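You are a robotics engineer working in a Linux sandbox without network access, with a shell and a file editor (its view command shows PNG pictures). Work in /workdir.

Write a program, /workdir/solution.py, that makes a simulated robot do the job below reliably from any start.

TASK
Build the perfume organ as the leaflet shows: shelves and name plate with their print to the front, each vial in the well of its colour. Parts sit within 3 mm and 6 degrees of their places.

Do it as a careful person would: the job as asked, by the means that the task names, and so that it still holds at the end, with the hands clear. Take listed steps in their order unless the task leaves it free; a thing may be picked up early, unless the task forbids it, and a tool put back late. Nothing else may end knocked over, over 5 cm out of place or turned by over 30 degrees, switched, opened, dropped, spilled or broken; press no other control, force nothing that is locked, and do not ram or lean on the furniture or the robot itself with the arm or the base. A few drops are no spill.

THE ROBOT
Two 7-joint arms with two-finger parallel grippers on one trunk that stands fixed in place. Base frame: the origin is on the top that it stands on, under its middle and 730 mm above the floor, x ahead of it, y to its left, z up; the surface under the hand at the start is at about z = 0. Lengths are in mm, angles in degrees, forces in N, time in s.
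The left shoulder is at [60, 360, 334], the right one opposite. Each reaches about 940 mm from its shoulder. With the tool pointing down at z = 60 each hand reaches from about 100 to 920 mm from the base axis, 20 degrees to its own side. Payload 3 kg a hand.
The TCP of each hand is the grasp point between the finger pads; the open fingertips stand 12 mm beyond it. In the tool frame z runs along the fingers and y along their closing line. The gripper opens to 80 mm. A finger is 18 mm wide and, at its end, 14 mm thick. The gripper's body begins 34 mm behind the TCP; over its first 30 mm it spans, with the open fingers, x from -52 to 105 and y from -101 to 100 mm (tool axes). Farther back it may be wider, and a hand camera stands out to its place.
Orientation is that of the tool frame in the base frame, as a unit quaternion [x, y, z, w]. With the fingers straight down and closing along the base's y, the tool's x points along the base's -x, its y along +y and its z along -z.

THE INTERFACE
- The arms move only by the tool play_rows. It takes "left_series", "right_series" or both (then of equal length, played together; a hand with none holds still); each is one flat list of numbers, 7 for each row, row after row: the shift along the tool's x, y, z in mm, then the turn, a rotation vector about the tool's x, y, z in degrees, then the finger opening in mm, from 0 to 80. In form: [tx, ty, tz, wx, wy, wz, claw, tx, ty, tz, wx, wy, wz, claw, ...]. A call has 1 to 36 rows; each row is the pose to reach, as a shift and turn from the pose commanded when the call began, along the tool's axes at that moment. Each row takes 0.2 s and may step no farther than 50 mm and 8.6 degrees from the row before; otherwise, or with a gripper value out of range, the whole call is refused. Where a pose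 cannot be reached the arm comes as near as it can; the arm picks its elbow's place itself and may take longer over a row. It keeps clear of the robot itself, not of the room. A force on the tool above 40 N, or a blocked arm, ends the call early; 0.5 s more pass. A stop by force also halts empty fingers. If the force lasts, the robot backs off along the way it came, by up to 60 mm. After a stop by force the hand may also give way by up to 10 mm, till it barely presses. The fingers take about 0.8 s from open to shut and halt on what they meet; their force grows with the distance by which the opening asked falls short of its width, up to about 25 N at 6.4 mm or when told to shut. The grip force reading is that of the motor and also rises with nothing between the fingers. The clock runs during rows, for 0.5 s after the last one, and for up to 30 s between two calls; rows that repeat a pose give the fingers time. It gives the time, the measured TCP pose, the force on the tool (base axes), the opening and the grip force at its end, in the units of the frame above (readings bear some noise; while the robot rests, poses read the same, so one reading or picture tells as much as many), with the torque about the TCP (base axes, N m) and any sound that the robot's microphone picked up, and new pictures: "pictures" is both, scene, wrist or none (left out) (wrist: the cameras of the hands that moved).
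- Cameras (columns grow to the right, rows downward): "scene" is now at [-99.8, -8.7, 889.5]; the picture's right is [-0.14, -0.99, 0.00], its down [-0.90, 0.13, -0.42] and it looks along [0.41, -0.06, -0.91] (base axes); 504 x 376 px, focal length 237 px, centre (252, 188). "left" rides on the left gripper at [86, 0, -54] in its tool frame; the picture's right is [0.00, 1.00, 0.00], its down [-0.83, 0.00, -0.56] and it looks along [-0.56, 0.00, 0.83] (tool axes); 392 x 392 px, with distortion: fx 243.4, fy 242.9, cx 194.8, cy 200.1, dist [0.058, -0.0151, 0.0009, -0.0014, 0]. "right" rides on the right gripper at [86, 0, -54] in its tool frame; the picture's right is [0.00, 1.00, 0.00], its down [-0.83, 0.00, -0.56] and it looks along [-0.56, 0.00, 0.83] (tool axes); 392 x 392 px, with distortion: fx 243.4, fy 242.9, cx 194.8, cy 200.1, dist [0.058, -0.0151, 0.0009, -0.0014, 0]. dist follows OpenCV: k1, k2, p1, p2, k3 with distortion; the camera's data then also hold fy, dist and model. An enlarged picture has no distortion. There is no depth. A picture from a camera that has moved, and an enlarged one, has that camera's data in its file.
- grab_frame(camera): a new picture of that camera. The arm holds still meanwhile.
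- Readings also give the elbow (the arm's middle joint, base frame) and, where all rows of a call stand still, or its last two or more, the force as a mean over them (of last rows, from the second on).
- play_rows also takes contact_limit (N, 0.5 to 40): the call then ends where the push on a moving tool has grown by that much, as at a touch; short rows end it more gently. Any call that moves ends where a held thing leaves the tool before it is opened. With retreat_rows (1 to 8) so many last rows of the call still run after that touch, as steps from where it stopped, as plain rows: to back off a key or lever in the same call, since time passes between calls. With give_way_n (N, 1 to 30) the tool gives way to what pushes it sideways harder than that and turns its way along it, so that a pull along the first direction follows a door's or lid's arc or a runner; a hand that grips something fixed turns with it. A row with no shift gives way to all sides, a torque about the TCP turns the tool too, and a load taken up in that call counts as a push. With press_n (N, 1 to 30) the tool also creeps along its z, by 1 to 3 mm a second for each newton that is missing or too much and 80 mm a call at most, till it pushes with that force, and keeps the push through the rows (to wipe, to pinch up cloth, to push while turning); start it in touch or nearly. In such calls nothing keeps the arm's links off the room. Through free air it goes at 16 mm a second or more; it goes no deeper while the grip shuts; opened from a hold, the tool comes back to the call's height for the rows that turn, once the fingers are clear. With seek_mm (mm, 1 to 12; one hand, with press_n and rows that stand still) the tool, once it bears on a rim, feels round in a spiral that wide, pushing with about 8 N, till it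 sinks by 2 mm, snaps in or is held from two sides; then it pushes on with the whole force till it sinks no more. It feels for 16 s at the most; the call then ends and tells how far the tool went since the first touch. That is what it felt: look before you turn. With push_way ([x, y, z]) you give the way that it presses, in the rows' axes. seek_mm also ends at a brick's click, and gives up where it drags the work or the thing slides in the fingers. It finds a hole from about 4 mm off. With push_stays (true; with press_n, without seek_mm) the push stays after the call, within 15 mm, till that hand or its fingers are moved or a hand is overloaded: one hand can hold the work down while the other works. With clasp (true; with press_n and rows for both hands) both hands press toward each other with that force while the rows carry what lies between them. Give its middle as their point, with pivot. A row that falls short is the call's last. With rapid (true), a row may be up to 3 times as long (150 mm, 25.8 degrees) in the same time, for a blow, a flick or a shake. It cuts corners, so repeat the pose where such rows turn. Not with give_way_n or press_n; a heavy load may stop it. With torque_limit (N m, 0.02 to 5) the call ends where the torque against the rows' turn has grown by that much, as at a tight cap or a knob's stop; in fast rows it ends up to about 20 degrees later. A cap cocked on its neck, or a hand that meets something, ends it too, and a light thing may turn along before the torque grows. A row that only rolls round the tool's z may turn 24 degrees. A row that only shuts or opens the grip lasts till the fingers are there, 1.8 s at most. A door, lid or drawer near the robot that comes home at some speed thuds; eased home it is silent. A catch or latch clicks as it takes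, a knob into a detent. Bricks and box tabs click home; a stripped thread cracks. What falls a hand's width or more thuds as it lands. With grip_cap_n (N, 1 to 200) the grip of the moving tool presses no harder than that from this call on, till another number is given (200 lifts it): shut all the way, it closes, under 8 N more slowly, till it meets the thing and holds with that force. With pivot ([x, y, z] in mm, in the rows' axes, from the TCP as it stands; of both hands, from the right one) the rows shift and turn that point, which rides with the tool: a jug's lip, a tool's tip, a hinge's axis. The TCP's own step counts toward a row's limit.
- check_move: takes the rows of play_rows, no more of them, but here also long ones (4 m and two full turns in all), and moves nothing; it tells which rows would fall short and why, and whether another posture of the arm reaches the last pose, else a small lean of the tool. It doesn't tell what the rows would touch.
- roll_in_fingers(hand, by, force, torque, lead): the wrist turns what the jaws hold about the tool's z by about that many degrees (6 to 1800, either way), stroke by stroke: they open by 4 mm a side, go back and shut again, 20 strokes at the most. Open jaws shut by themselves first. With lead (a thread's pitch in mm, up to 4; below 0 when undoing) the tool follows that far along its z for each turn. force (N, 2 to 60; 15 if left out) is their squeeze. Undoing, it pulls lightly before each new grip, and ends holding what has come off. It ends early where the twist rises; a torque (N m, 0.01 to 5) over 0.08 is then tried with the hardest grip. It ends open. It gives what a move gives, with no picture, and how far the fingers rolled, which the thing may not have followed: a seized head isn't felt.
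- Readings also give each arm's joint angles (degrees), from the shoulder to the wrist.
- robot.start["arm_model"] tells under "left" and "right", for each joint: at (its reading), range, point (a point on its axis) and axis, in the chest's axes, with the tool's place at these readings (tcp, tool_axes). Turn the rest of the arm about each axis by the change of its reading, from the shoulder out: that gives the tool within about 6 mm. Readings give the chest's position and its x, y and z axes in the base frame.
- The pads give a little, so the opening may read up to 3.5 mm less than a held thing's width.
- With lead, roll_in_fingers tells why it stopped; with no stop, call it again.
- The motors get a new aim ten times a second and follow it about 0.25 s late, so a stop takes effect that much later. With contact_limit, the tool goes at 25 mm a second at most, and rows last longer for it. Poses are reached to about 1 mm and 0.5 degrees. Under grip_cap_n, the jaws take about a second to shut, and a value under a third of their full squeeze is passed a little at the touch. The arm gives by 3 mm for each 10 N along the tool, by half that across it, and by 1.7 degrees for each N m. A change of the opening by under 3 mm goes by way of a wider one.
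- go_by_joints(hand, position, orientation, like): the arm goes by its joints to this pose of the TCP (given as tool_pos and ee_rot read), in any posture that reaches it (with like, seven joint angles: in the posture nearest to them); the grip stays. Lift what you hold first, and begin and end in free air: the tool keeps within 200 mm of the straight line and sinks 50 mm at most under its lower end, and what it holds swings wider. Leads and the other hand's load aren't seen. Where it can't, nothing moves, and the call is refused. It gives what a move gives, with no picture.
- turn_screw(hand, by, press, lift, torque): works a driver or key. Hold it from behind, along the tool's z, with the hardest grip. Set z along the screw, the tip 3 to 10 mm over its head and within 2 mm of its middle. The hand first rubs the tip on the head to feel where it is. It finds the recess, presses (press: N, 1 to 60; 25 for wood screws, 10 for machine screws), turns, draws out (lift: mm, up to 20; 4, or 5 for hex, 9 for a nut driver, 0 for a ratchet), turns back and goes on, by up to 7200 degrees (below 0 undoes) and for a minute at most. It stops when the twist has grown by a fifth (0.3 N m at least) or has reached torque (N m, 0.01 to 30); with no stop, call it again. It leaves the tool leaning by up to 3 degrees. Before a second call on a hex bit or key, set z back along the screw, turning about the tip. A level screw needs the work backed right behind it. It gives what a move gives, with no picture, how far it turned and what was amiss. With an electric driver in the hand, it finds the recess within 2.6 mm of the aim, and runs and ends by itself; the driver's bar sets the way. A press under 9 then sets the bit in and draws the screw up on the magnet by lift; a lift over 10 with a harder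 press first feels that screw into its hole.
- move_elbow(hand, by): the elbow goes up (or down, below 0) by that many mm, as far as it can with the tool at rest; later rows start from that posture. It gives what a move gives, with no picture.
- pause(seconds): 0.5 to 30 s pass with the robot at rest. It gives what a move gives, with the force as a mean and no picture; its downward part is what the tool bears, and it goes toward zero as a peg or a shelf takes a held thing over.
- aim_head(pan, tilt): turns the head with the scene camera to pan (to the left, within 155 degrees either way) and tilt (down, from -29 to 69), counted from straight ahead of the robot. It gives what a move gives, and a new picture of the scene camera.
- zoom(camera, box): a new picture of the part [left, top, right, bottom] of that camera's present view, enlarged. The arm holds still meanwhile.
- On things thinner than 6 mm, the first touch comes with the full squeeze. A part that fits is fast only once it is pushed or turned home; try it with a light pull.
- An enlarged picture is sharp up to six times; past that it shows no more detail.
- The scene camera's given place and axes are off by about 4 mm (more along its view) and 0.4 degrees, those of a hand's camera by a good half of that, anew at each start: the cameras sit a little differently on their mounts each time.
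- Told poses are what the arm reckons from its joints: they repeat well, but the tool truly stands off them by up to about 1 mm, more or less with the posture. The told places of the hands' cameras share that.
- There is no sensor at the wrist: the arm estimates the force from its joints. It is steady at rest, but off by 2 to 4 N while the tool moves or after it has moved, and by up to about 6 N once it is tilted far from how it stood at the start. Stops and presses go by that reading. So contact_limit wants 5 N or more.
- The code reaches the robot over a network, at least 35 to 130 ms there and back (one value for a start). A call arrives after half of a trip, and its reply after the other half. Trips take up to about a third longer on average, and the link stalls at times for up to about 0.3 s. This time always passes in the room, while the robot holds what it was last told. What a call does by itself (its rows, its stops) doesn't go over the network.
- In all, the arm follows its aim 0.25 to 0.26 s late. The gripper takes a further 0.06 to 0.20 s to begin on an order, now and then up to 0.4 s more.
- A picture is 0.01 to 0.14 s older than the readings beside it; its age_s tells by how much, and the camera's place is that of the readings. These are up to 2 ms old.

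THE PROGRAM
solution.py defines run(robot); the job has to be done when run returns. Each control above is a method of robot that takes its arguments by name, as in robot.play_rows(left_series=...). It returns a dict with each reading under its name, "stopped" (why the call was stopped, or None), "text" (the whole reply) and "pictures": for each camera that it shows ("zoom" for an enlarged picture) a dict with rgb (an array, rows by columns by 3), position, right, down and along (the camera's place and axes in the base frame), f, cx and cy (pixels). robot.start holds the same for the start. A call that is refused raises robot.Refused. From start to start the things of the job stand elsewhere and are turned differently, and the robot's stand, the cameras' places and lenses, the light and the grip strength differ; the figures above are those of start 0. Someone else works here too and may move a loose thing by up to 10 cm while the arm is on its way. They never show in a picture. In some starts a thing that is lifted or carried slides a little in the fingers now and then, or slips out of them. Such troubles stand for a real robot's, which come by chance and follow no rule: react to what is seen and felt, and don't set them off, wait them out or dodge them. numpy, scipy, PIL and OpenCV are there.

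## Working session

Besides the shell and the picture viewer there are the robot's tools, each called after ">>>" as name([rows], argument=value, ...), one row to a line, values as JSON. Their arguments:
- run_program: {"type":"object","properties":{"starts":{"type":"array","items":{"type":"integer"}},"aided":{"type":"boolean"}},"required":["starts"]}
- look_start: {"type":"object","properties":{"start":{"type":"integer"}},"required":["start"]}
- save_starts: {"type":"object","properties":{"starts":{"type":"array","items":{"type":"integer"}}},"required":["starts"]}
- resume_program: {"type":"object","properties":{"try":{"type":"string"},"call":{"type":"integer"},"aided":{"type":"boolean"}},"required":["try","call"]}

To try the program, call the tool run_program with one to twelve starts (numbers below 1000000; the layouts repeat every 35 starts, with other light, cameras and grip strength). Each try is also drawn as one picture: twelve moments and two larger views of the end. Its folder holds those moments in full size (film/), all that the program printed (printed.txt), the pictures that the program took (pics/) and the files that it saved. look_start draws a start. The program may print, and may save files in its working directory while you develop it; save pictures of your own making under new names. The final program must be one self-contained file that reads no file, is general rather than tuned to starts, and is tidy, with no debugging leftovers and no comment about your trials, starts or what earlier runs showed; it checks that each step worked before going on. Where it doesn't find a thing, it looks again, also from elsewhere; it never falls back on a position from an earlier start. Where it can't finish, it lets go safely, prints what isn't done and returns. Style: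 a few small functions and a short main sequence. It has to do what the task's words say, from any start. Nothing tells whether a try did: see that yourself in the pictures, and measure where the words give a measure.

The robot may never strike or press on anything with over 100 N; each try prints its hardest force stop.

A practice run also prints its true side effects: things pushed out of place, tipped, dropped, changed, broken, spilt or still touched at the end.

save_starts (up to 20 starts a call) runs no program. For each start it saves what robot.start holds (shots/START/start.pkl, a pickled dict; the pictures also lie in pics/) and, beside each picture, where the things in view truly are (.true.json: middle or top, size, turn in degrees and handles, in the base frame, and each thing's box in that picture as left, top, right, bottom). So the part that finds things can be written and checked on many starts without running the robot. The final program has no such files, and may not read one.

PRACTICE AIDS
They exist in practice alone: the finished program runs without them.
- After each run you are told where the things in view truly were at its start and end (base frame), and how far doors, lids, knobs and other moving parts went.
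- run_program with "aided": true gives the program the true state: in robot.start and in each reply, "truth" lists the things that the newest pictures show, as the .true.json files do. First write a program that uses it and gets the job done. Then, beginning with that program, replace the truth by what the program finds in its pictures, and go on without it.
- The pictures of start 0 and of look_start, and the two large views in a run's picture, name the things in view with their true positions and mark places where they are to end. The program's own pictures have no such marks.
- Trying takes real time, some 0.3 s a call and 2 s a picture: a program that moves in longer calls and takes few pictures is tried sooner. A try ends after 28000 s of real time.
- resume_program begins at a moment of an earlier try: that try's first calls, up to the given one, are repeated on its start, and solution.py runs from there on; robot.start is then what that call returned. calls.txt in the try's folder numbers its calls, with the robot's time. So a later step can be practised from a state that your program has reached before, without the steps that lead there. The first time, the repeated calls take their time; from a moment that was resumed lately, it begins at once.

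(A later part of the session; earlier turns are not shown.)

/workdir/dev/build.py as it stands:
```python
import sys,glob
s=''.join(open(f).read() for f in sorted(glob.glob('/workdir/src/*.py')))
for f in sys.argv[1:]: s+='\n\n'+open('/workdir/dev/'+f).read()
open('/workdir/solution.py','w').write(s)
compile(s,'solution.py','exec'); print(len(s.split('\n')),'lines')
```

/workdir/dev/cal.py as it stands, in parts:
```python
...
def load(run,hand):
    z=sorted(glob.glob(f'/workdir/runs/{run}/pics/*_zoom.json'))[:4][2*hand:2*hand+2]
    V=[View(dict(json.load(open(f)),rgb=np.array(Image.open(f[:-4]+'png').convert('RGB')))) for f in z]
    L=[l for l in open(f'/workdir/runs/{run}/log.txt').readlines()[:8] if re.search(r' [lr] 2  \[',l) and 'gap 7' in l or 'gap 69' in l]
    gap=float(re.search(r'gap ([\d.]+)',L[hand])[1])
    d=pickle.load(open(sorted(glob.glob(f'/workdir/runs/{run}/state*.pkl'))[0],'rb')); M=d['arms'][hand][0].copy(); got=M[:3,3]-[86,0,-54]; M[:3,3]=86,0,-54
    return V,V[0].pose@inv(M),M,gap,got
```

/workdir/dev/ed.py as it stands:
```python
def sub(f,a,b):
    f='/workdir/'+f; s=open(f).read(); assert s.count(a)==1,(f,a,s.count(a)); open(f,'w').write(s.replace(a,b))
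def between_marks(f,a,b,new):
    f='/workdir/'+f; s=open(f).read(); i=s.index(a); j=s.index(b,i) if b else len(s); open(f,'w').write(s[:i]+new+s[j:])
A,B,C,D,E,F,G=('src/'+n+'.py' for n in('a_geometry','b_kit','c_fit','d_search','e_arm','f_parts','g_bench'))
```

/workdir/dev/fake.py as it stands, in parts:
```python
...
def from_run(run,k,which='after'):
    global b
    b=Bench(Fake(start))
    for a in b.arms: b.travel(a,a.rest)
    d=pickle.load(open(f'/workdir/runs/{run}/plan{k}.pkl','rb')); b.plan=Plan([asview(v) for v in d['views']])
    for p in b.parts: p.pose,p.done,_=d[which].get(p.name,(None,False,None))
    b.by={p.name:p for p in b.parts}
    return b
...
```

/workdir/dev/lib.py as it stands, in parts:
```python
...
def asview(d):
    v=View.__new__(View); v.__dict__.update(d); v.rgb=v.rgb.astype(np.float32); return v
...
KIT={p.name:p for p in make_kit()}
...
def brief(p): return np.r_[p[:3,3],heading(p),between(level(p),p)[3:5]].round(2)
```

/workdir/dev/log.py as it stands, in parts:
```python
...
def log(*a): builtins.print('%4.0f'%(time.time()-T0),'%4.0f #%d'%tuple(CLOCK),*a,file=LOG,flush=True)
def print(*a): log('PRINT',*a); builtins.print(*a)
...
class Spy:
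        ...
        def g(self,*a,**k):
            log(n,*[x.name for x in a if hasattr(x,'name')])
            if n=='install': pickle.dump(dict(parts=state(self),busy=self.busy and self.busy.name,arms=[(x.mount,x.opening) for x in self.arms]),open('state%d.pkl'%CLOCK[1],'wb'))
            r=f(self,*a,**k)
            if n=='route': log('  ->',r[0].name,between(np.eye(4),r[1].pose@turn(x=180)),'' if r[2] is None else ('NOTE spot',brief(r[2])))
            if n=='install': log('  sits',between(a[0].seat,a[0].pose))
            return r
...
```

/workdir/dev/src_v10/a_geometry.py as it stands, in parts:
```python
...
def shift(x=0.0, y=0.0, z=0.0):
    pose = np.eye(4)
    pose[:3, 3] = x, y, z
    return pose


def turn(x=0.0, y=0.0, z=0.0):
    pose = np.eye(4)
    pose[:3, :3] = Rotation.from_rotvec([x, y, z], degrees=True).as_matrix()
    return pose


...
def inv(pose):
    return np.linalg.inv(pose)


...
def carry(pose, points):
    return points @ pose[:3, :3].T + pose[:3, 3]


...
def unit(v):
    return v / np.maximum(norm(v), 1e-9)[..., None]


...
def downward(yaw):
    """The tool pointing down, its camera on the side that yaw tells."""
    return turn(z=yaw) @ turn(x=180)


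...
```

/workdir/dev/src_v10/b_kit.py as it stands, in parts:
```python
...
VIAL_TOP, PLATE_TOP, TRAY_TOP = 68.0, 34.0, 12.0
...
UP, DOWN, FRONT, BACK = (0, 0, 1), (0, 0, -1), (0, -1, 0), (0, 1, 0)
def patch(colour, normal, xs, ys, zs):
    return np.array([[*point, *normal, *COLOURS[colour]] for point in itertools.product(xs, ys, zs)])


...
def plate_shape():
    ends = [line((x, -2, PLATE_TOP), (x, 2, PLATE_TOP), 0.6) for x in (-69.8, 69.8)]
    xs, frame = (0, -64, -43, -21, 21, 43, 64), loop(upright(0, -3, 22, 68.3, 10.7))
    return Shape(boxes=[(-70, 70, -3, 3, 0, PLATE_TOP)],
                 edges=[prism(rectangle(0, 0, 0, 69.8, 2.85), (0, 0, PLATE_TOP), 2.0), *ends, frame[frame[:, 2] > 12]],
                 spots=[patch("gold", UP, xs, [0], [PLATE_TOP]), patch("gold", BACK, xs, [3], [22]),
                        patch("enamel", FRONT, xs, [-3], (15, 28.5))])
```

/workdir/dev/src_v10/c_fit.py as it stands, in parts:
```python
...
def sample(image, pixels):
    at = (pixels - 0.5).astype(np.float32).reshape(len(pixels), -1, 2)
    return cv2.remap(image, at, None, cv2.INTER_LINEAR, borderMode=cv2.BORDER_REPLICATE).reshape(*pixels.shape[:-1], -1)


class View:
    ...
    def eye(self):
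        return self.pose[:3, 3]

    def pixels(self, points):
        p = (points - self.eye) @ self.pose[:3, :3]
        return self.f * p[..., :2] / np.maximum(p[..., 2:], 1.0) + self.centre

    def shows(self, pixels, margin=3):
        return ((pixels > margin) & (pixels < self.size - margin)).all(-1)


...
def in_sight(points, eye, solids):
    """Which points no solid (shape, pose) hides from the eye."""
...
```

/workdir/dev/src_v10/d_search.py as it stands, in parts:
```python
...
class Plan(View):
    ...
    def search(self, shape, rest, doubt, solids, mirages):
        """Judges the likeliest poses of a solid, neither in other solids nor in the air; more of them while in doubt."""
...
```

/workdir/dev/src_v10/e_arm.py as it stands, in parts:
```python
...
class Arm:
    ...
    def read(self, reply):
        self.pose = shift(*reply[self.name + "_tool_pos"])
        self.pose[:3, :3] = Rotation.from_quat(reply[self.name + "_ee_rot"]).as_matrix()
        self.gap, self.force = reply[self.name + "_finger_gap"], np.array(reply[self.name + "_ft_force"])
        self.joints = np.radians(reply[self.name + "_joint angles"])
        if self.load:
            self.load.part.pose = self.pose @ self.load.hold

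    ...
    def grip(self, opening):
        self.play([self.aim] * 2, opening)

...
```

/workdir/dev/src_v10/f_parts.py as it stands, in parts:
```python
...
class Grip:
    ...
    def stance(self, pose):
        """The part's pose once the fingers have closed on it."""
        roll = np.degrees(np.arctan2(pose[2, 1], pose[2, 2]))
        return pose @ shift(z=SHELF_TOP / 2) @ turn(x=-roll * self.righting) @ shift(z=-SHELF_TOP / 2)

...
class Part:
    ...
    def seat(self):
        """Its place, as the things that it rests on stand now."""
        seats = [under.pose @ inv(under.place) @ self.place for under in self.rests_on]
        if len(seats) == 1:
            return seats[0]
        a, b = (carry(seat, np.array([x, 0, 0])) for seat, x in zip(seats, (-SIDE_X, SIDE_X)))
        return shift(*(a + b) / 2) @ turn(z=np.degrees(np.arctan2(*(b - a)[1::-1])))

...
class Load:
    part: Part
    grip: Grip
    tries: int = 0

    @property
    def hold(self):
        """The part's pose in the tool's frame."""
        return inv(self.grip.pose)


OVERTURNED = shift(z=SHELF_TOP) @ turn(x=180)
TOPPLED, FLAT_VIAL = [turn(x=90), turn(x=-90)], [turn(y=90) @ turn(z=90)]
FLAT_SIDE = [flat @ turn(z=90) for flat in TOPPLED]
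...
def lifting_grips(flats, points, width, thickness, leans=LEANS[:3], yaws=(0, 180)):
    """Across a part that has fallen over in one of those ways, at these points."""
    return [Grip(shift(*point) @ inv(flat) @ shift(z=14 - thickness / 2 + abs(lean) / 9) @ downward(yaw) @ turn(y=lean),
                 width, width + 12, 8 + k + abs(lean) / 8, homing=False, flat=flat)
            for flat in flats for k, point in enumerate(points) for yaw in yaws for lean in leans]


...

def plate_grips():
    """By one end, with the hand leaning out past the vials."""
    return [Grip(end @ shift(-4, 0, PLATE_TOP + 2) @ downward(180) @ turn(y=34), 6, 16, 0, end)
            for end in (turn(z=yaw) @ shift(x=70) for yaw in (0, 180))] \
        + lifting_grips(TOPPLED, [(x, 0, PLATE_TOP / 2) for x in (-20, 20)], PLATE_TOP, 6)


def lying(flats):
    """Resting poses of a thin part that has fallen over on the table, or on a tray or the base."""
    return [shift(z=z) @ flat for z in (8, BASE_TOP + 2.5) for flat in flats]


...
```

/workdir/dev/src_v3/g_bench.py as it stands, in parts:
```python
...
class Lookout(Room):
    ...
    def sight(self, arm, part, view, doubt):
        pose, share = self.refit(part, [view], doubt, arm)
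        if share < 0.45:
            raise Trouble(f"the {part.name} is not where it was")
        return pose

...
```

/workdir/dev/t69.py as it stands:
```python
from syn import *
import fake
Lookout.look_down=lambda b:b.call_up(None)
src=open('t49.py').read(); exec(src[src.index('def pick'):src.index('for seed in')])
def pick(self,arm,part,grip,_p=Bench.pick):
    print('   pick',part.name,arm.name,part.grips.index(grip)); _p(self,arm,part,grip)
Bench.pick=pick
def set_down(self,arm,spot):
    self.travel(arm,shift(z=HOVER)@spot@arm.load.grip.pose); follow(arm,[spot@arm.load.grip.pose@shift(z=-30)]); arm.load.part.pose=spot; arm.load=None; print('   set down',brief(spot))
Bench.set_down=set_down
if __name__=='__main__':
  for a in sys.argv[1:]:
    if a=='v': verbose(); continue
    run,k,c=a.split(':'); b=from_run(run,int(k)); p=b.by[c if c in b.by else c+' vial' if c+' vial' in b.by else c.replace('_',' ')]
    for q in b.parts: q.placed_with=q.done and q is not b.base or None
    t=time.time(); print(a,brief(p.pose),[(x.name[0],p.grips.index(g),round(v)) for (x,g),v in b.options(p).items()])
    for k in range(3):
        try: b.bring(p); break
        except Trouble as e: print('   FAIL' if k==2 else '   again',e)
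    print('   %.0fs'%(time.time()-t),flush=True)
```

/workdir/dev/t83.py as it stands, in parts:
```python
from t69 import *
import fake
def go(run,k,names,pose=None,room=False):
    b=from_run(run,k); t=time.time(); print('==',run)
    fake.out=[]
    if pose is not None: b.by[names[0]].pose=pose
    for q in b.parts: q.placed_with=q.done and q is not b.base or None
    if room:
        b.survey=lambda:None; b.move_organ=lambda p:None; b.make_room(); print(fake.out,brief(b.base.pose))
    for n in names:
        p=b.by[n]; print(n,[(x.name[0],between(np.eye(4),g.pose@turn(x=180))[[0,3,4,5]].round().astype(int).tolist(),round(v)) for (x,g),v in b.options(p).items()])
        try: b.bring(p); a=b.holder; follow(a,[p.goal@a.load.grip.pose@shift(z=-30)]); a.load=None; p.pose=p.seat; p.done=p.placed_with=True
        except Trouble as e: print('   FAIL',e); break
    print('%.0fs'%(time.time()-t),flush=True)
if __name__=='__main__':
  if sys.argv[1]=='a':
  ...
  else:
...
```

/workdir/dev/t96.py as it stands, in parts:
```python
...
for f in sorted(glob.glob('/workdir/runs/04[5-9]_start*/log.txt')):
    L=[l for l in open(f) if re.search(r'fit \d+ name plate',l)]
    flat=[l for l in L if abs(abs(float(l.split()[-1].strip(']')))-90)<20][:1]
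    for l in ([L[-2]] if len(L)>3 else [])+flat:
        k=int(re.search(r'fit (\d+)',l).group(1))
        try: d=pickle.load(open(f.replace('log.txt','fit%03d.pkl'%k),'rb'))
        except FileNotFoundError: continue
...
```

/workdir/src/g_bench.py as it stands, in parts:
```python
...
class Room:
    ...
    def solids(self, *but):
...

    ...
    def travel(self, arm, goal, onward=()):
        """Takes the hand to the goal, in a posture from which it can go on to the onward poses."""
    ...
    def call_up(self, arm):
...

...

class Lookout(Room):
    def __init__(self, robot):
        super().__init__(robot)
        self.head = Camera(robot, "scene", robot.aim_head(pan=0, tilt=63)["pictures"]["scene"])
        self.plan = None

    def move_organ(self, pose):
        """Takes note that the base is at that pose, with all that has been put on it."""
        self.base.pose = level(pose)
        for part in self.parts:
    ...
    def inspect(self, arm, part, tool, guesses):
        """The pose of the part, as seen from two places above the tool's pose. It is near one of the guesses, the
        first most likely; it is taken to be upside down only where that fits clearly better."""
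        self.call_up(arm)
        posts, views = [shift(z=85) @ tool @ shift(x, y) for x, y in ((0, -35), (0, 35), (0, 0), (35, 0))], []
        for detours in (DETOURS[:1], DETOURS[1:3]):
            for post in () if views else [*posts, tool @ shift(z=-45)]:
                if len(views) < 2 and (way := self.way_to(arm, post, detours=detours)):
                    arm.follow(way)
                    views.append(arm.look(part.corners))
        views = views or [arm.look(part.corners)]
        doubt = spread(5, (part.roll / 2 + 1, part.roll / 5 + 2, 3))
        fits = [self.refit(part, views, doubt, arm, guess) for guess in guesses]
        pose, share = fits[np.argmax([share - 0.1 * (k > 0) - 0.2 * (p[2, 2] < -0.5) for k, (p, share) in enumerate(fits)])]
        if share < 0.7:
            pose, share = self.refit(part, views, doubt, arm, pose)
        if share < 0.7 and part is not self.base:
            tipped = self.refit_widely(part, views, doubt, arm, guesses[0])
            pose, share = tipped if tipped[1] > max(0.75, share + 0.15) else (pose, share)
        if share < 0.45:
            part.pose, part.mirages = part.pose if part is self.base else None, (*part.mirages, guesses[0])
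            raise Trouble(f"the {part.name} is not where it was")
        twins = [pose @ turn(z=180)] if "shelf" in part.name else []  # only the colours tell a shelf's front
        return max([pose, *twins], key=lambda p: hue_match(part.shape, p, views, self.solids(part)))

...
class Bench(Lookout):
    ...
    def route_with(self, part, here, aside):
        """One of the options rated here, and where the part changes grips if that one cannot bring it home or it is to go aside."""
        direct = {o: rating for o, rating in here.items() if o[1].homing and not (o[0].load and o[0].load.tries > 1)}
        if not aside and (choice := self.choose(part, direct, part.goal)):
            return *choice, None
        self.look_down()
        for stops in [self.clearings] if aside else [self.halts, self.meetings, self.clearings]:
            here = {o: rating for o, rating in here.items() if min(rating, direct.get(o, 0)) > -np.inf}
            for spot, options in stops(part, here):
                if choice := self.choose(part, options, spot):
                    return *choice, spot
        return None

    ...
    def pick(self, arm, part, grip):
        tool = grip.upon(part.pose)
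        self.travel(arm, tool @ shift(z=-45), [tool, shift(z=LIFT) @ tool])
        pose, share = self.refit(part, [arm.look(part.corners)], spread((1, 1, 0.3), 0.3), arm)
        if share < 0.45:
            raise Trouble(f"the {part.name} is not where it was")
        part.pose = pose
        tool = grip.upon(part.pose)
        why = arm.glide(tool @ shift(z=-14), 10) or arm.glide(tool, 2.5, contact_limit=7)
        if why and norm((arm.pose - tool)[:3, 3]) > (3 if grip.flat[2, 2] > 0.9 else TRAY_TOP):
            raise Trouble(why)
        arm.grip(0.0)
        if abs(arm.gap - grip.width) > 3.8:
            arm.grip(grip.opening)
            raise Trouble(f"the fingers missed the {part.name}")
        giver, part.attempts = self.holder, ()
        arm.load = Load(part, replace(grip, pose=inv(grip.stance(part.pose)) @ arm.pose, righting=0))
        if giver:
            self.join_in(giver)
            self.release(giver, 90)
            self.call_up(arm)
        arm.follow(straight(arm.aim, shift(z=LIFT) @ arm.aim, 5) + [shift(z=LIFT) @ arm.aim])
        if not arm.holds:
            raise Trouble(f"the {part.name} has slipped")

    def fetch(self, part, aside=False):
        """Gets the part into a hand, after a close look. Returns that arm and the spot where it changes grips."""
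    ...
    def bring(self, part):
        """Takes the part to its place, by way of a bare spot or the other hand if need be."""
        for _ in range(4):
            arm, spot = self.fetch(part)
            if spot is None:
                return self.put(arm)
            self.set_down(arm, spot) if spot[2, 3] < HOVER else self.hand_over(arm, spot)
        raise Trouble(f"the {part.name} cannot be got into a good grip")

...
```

```bash
cd /workdir/dev; sed -i "s/float(l.split()\[-1\].strip(']'))/float(l.replace(']',' ').split()[-1])/" t96.py; python3 t96.py; python3 - <<'EOF'
import cv2,numpy as np
ims=[cv2.imread(f'/workdir/runs/047_start50/fit{k}.jpg') for k in (241,243)]
ims=[cv2.resize(i,(int(i.shape[1]*390/i.shape[0]),390)) for i in ims]
cv2.imwrite('m.png',np.hstack(ims))
EOF
```

```text
045_start41 slot [(-0.29, [4, 6, 111, 88, 7, 8], [-18, -21, -10, -12, -5, 31])]
046_start2/ slot [(-0.29, [10, 13, 120, 85, 11, 13], [-10, -14, -1, -2, 7, 35])]
047_start20 slot [(-0.25, [7, 8, 99, 102, 11, 9], [-16, -20, -10, -7, -11, 13])]
047_start49 slot [(-0.27, [8, 13, 101, 90, 15, 17], [-17, -23, -8, -8, -8, 21])]
047_start50 slot [(-0.29, [3, 4, 4, 5, 7, 6], [45, 45, 42, 45, 41, 24])]
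047_start50 flat [(0.82, [2, 2, 5, 73, 99, 6], [-7, -7, -14, -16, -16, -24]), (0.79, [2, 2, 3, 59, 134, 34], [-7, -7, -10, -19, -16, -23])]
047_start52 slot [(-0.29, [10, 10, 114, 72, 15, 12], [0, -4, 0, -2, 11, 29])]
047_start53 slot [(-0.26, [10, 9, 98, 96, 14, 12], [-17, -21, -10, -9, -12, 17])]
048_start25 slot [(-0.11, [12, 11, 75, 89, 45, 10], [4, -3, -7, -7, -1, 7])]
048_start26 slot [(-0.24, [6, 8, 92, 121, 16, 7], [-14, -17, -3, -3, -10, 16])]
048_start27 slot [(-0.28, [5, 7, 125, 86, 7, 13], [-11, -15, -7, -5, 5, 30])]
048_start28 slot [(-0.23, [4, 6, 83, 121, 26, 6], [-8, -13, -2, -1, -6, 16])]
048_start29 slot [(-0.28, [2, 3, 127, 99, 3, 4], [-25, -27, -10, -12, -12, 22])]
048_start30 slot [(-0.29, [3, 4, 114, 80, 4, 4], [-1, -8, -4, -5, 6, 26])]
048_start32 slot []
048_start34 slot [(-0.26, [3, 8, 102, 90, 6, 6], [-13, -18, -5, -8, -6, 22])]
049_start56 slot [(-0.27, [3, 7, 124, 78, 4, 4], [-8, -11, 2, -2, 9, 32])]
049_start57 slot [(-0.12, [8, 12, 92, 104, 16, 7], [-5, -11, -13, -11, -4, 6])]
049_start58 slot [(-0.29, [3, 4, 5, 78, 90, 10], [29, 25, -3, -13, -7, 3])]
049_start58 flat [(0.83, [2, 2, 2, 2, 2, 3], [21, 20, 18, 17, 17, 20]), (0.8, [2, 2, 2, 2, 2, 2], [21, 21, 22, 22, 23, 24])]
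049_start59 slot [(-0.23, [11, 12, 73, 105, 59, 12], [-7, -14, -8, -5, -5, 10])]
049_start66 slot [(-0.32, [3, 8, 129, 79, 6, 8], [-14, -18, -7, -11, 5, 26])]
049_start67 slot [(-0.28, [3, 5, 123, 83, 5, 5], [-10, -14, -2, -6, 1, 27])]
049_start68 slot [(-0.29, [4, 16, 114, 68, 5, 10], [-11, -13, -6, -6, 13, 27])]
049_start81 slot [(-0.27, [7, 10, 114, 90, 9, 13], [-17, -19, -3, -6, -5, 23])]
```

View /workdir/dev/m.png

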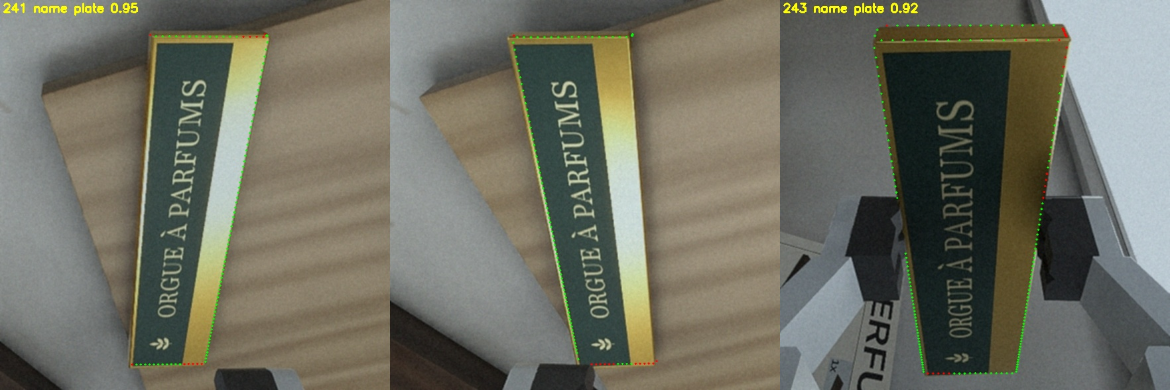

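```bash
cd /workdir/dev; cat > e75.py <<'EOF'
from ed import *
sub(B,"""patch("gold", BACK, xs, [3], [22]),
                        patch("enamel", FRONT, xs, [-3], (15, 28.5))])
""","""patch("gold", DOWN, xs, [0], [0]),
                        patch("gold", BACK, xs, [3], [22]), patch("enamel", FRONT, xs, [-3], (15, 28.5))])
""")
sub(F,"""TOPPLED, FLAT_VIAL =""","""UPENDED = shift(z=PLATE_TOP) @ turn(y=180)
TOPPLED, FLAT_VIAL =""")
between_marks(F,"def plate_grips():","def lying(",'''def plate_grips():
    """By one end, with the hand leaning out past the vials; likewise if it stands on its head."""
    grips = [Grip(end @ shift(-4, 0, PLATE_TOP + 2) @ downward(180) @ turn(y=34), 6, 16, 0, end)
             for end in (turn(z=yaw) @ shift(x=70) for yaw in (0, 180))]
    return grips + [Grip(UPENDED @ grip.pose, 6, 16, homing=False, flat=UPENDED) for grip in grips] \\
        + lifting_grips(TOPPLED, [(x, 0, PLATE_TOP / 2) for x in (-20, 20)], PLATE_TOP, 6)


''')
sub(G,"""        twins = [pose @ turn(z=180)] if""","""        if "plate" in part.name:
            return read_plate(pose, views, self.solids(part))
        twins = [pose @ turn(z=180)] if""")
sub(G,"""class Lookout(Room):
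""",'''def read_plate(pose, views, solids):
    """The name plate's pose, turned about where that is needed to agree with the lettering that shows."""
    aspect, view = max(((unit(carry(inv(pose), view.eye))[1], view) for view in views), key=lambda seen: abs(seen[0]))
    facing = pose @ turn(z=180 * (aspect > 0))
    bands = carry(facing, np.array([[[(x, -3, z + dz) for x in range(-45, 46)] for dz in range(-2, 3)] for z in (22, 12)]))
    middles = bands[:, 2].reshape(-1, 3)
    if abs(aspect) < 0.14 or np.mean(view.shows(view.pixels(middles)) & in_sight(middles, view.eye, solids)) < 0.8:
        return pose
    light = np.log(sample(view.rgb, view.pixels(bands)).mean((1, 3)) + 8)
    upper, lower = np.median(np.abs(gaussian_filter1d(light, 0.7) - gaussian_filter1d(light, 3)), axis=1)
    if max(upper, lower) < 0.02:
        return facing @ turn(z=180)
    if lower > 3 * upper:
        return facing @ UPENDED
    return facing if upper > 3 * lower else pose


class Lookout(Room):
''')
EOF
python3 e75.py; cat > t97.py <<'EOF'
from lib import *
import re,collections
C=collections.Counter()
for f in sorted(glob.glob('/workdir/runs/04[0-9]_start*/log.txt')):
    for l in [l for l in open(f) if re.search(r'fit \d+ name plate',l)]:
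        k=int(re.search(r'fit (\d+)',l).group(1))
        try: d=pickle.load(open(f.replace('log.txt','fit%03d.pkl'%k),'rb'))
        except FileNotFoundError: continue
        if d['result'][1]<.75 or len(d['views'])<2: continue
        V=[asview(v) for v in d['views']]; p=d['result'][0]; S=[(KIT[n].shape,q) for n,q in d['others']]
        TW=[np.eye(4),UPENDED,turn(z=180),UPENDED@turn(z=180)]
        res=[int(np.argmin([np.abs(read_plate(p@t,V,S)-p@u).max() for u in TW])) for t in TW]
        C[tuple(res)]+=1
        if res[0]: print(f[14:25],k,res,brief(p))
print(C)
EOF
cat > t98.py <<'EOF'
from t83 import *
for run,k in (('049_start58',4),('049_start67',2),('049_start59',3)):
  for tw in (UPENDED,turn(z=180)):
    try: b=from_run(run,k)
    except FileNotFoundError: continue
    p=b.by['name plate']; go(run,k,['name plate'],p.seat@tw)
EOF
export OMP_NUM_THREADS=1 OPENBLAS_NUM_THREADS=1; (timeout 150 python3 t98.py 2>&1 | cut -c1-170 > /tmp/a.txt) & timeout 150 python3 t97.py; wait; cat /tmp/a.txt
```

```text
041_start42 232 [2, 3, 2, 3] [405.23 -10.24  13.37  81.76  -0.25  -1.82]
043_start36 240 [1, 1, 1, 1] [307.74 -12.49   8.34 -90.87   9.07   0.48]
044_start36 6 [1, 1, 1, 1] [307.58 -13.11   8.89 -91.22   8.87   0.6 ]
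047_start50 241 [3, 3, 3, 3] [304.43 159.59  12.06 164.28  87.87   0.28]
047_start50 255 [2, 3, 2, 3] [377.39 -82.33   7.19  21.16  -0.73  -0.06]
047_start50 257 [2, 3, 2, 3] [377.64 -82.85   7.85  21.15  -1.66  -0.11]
048_start25 234 [1, 1, 1, 1] [330.7  -19.56   8.02 -86.63   8.    -0.02]
049_start58 244 [1, 1, 1, 1] [339.56 -36.65   7.38   2.57   1.52  -0.27]
049_start58 246 [1, 1, 1, 1] [339.7  -37.97   7.58   2.53  -0.73  -0.31]
049_start67 222 [1, 1, 1, 1] [329.72   5.82   7.8  -97.18   8.07   0.16]
Counter({(0, 1, 0, 1): 103, (0, 0, 0, 0): 61, (0, 1, 2, 3): 44, (1, 1, 1, 1): 6, (2, 3, 2, 3): 3, (0, 0, 2, 0): 2, (3, 3, 3, 3): 1})
== 049_start58
name plate []
   FAIL no hand can move the name plate as things stand
0s
== 049_start58
name plate []
   FAIL no hand can move the name plate as things stand
0s
== 049_start67
name plate []
   FAIL no hand can move the name plate as things stand
0s
== 049_start67
name plate []
   FAIL no hand can move the name plate as things stand
0s
== 049_start59
name plate []
   FAIL no hand can move the name plate as things stand
0s
== 049_start59
name plate []
   FAIL no hand can move the name plate as things stand
0s
```

```bash
cd /workdir/dev; cat > e76.py <<'EOF'
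from ed import *
between_marks(G,"def read_plate(","class Lookout(Room):",'''def lettering(pose, view, solids):
    """How much fine detail shows on the upper and the lower band of the name plate's front; None if out of sight."""
    bands = carry(pose, np.array([[[(x, -3, z + dz) for x in range(-45, 46)] for dz in range(-2, 3)] for z in (22, 12)]))
    middles = bands[:, 2].reshape(-1, 3)
    if unit(carry(inv(pose), view.eye))[1] > -0.13 or np.mean(view.shows(view.pixels(middles)) & in_sight(middles, view.eye, solids)) < 0.8:
        return None
    light = np.log(sample(view.rgb, view.pixels(bands)).mean((1, 3)) + 8)
    return np.median(np.abs(gaussian_filter1d(light, 0.7) - gaussian_filter1d(light, 3)), axis=1)


def read_plate(pose, views, solids):
    """The name plate's pose, turned about where the lettering asks for it. One that leans is not read."""
    faces = [(bands, face) for face in (pose, pose @ turn(z=180)) for view in views
             if (bands := lettering(face, view, solids)) is not None]
    if not faces or 0.07 < abs(pose[2, 1]) < 0.5:
        return pose
    (upper, lower), face = max(faces, key=lambda seen: seen[0].max())
    if max(upper, lower) < 0.02:
        return faces[-1][1] @ turn(z=180)
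    return face @ UPENDED if lower > 2 * upper else face


''')
sub(F,"""    tries: int = 0
""","""    tries: int = 0
    unread: bool = False  # whether it is the name plate and its print has not been seen since it fell

    @property
    def doubtful(self):
        \"\"\"Whether it is to be set down and taken afresh before it goes to its place.\"\"\"
        return self.unread or self.tries > 1
""")
sub(G,"""not (o[0].load and o[0].load.tries > 1)}""","""not (o[0].load and o[0].load.doubtful)}""")
sub(G,"""        giver, part.attempts = self.holder, ()
        arm.load = Load(part, replace(grip, pose=inv(grip.stance(part.pose)) @ arm.pose, righting=0))
""","""        giver, part.attempts = self.holder, ()
        face_down = bool(giver) and "plate" in part.name and giver.load.grip.flat[2, 1] > 0.9
        arm.load = Load(part, replace(grip, pose=inv(grip.stance(part.pose)) @ arm.pose, righting=0), unread=face_down)
""")
sub(G,"""        for _ in range(4):
            arm, spot = self.fetch(part)""","""        for _ in range(5):
            arm, spot = self.fetch(part)""")
EOF
python3 e76.py; cat > t98.py <<'EOF'
from t83 import *
for run,k in (('049_start58',3),('049_start67',2),('049_start59',3)):
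  for spot in (shift(222,50)@turn(z=90),):
    try: b=from_run(run,k)
    except FileNotFoundError: continue
    p=b.by['name plate']; 
    for q in b.parts: q.placed_with=q.done and q is not b.base and q is not p or None
    arm=b.arms[0]; b.call_up(arm); p.pose=shift(440,0,308)@turn(z=180); g=p.grips[1]; b.travel(arm,p.pose@g.pose); arm.load=Load(p,g,unread=True); arm.gap=6
    t=time.time(); a,spot=b.fetch(p); print(run,a.name,brief(spot),time.time()-t)
    go(run,k,['name plate'],spot@UPENDED)
EOF
export OMP_NUM_THREADS=1 OPENBLAS_NUM_THREADS=1; (timeout 100 python3 t98.py 2>&1 | cut -c1-170 > /tmp/a.txt) & timeout 100 python3 t97.py; wait; cat /tmp/a.txt; python3 - <<'EOF'
import cv2,numpy as np
cv2.imwrite('m.png',cv2.imread(f'/workdir/runs/041_start42/fit232.jpg'))
EOF
```

```text
041_start42 232 [2, 3, 2, 3] [405.23 -10.24  13.37  81.76  -0.25  -1.82]
047_start50 241 [3, 3, 3, 3] [304.43 159.59  12.06 164.28  87.87   0.28]
047_start50 255 [2, 3, 2, 3] [377.39 -82.33   7.19  21.16  -0.73  -0.06]
047_start50 257 [2, 3, 2, 3] [377.64 -82.85   7.85  21.15  -1.66  -0.11]
049_start58 244 [1, 1, 1, 1] [339.56 -36.65   7.38   2.57   1.52  -0.27]
049_start58 246 [1, 1, 1, 1] [339.7  -37.97   7.58   2.53  -0.73  -0.31]
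Counter({(0, 1, 2, 3): 97, (0, 0, 0, 0): 88, (0, 1, 0, 1): 27, (2, 3, 2, 3): 3, (1, 1, 1, 1): 2, (3, 3, 3, 3): 1, (0, 1, 2, 1): 1, (0, 0, 2, 0): 1})
049_start58 left [ 342. -100.    0.  180.    0.    0.] 0.9696404933929443
== 049_start58
name plate [('l', [66, 0, 146, 0], 21), ('r', [66, 0, 146, 0], 21)]
   pick name plate left 3
   pick name plate right 0
   meet [[0, -1, 0], [0, 0, -1], [1, 0, 0]] giver z [ 0.  -0.8 -0.6] x [ 0.   0.6 -0.8] taker 0 [-0.   0.8 -0.6] [-0.  -0.6 -0.8]
   put right
2s
049_start67 left [270.   0.   0. -90.   0.   0.] 0.7085311412811279
== 049_start67
name plate [('l', [66, 0, 146, 0], 16), ('r', [66, 0, 146, 0], 18)]
   pick name plate right 3
   pick name plate left 0
   meet [[0, 1, 0], [0, 0, 1], [1, 0, 0]] giver z [-0.   0.8 -0.6] x [-0.  -0.6 -0.8] taker 0 [ 0.  -0.8 -0.6] [-0.   0.6 -0.8]
   put left
2s
049_start59 left [ 366. -150.    0.  180.    0.    0.] 0.9861445426940918
== 049_start59
name plate [('l', [66, 0, 146, 0], 24), ('r', [66, 0, 146, 0], 24)]
   pick name plate left 3
   pick name plate right 0
   meet [[0, -1, 0], [0, 0, -1], [1, 0, 0]] giver z [ 0.  -0.8 -0.6] x [ 0.   0.6 -0.8] taker 0 [-0.   0.8 -0.6] [-0.  -0.6 -0.8]
   put right
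3s
```

View /workdir/dev/m.png

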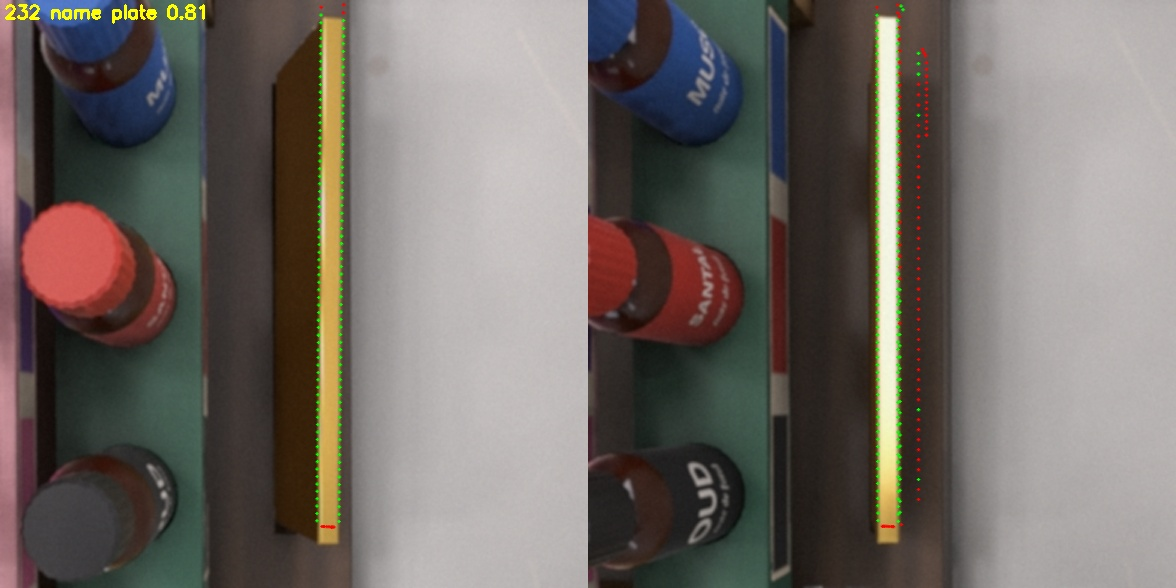

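```bash
cd /workdir; cp -r src dev/src_v11; python3 dev/build.py; python3 - <<'EOF'
import ast,re,builtins
s=open('/workdir/solution.py').read(); t=ast.parse(s)
names=[n.name for n in ast.walk(t) if isinstance(n,(ast.FunctionDef,ast.ClassDef))]+[x.id for n in t.body if isinstance(n,ast.Assign) for tg in n.targets for x in ast.walk(tg) if isinstance(x,ast.Name)]
print('unused',[n for n in names if len(re.findall(r'\b'+n+r'\b',s))<2])
stores={x.id for x in ast.walk(t) if isinstance(x,ast.Name) and isinstance(x.ctx,ast.Store)}|{a.arg for a in ast.walk(t) if isinstance(a,ast.arg)}|set(names)|{(a.asname or a.name) for n in ast.walk(t) if isinstance(n,(ast.Import,ast.ImportFrom)) for a in n.names}|{h.name for h in ast.walk(t) if isinstance(h,ast.ExceptHandler)}
print('undefined',{x.id for x in ast.walk(t) if isinstance(x,ast.Name)}-stores-set(dir(builtins)))
print([l for l in s.split('\n') if re.search(r'open\(|pickle|truth|print\(|trial|debug',l)], max(map(len,s.split('\n'))))
exec(compile(s,'s','exec'),{'__name__':'builtins'})
EOF
```

```text
1558 lines
unused ['run']
undefined set()
['        print(why)', '    print("not done:", [part.name for part in bench.parts if not part.done])'] 153
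```

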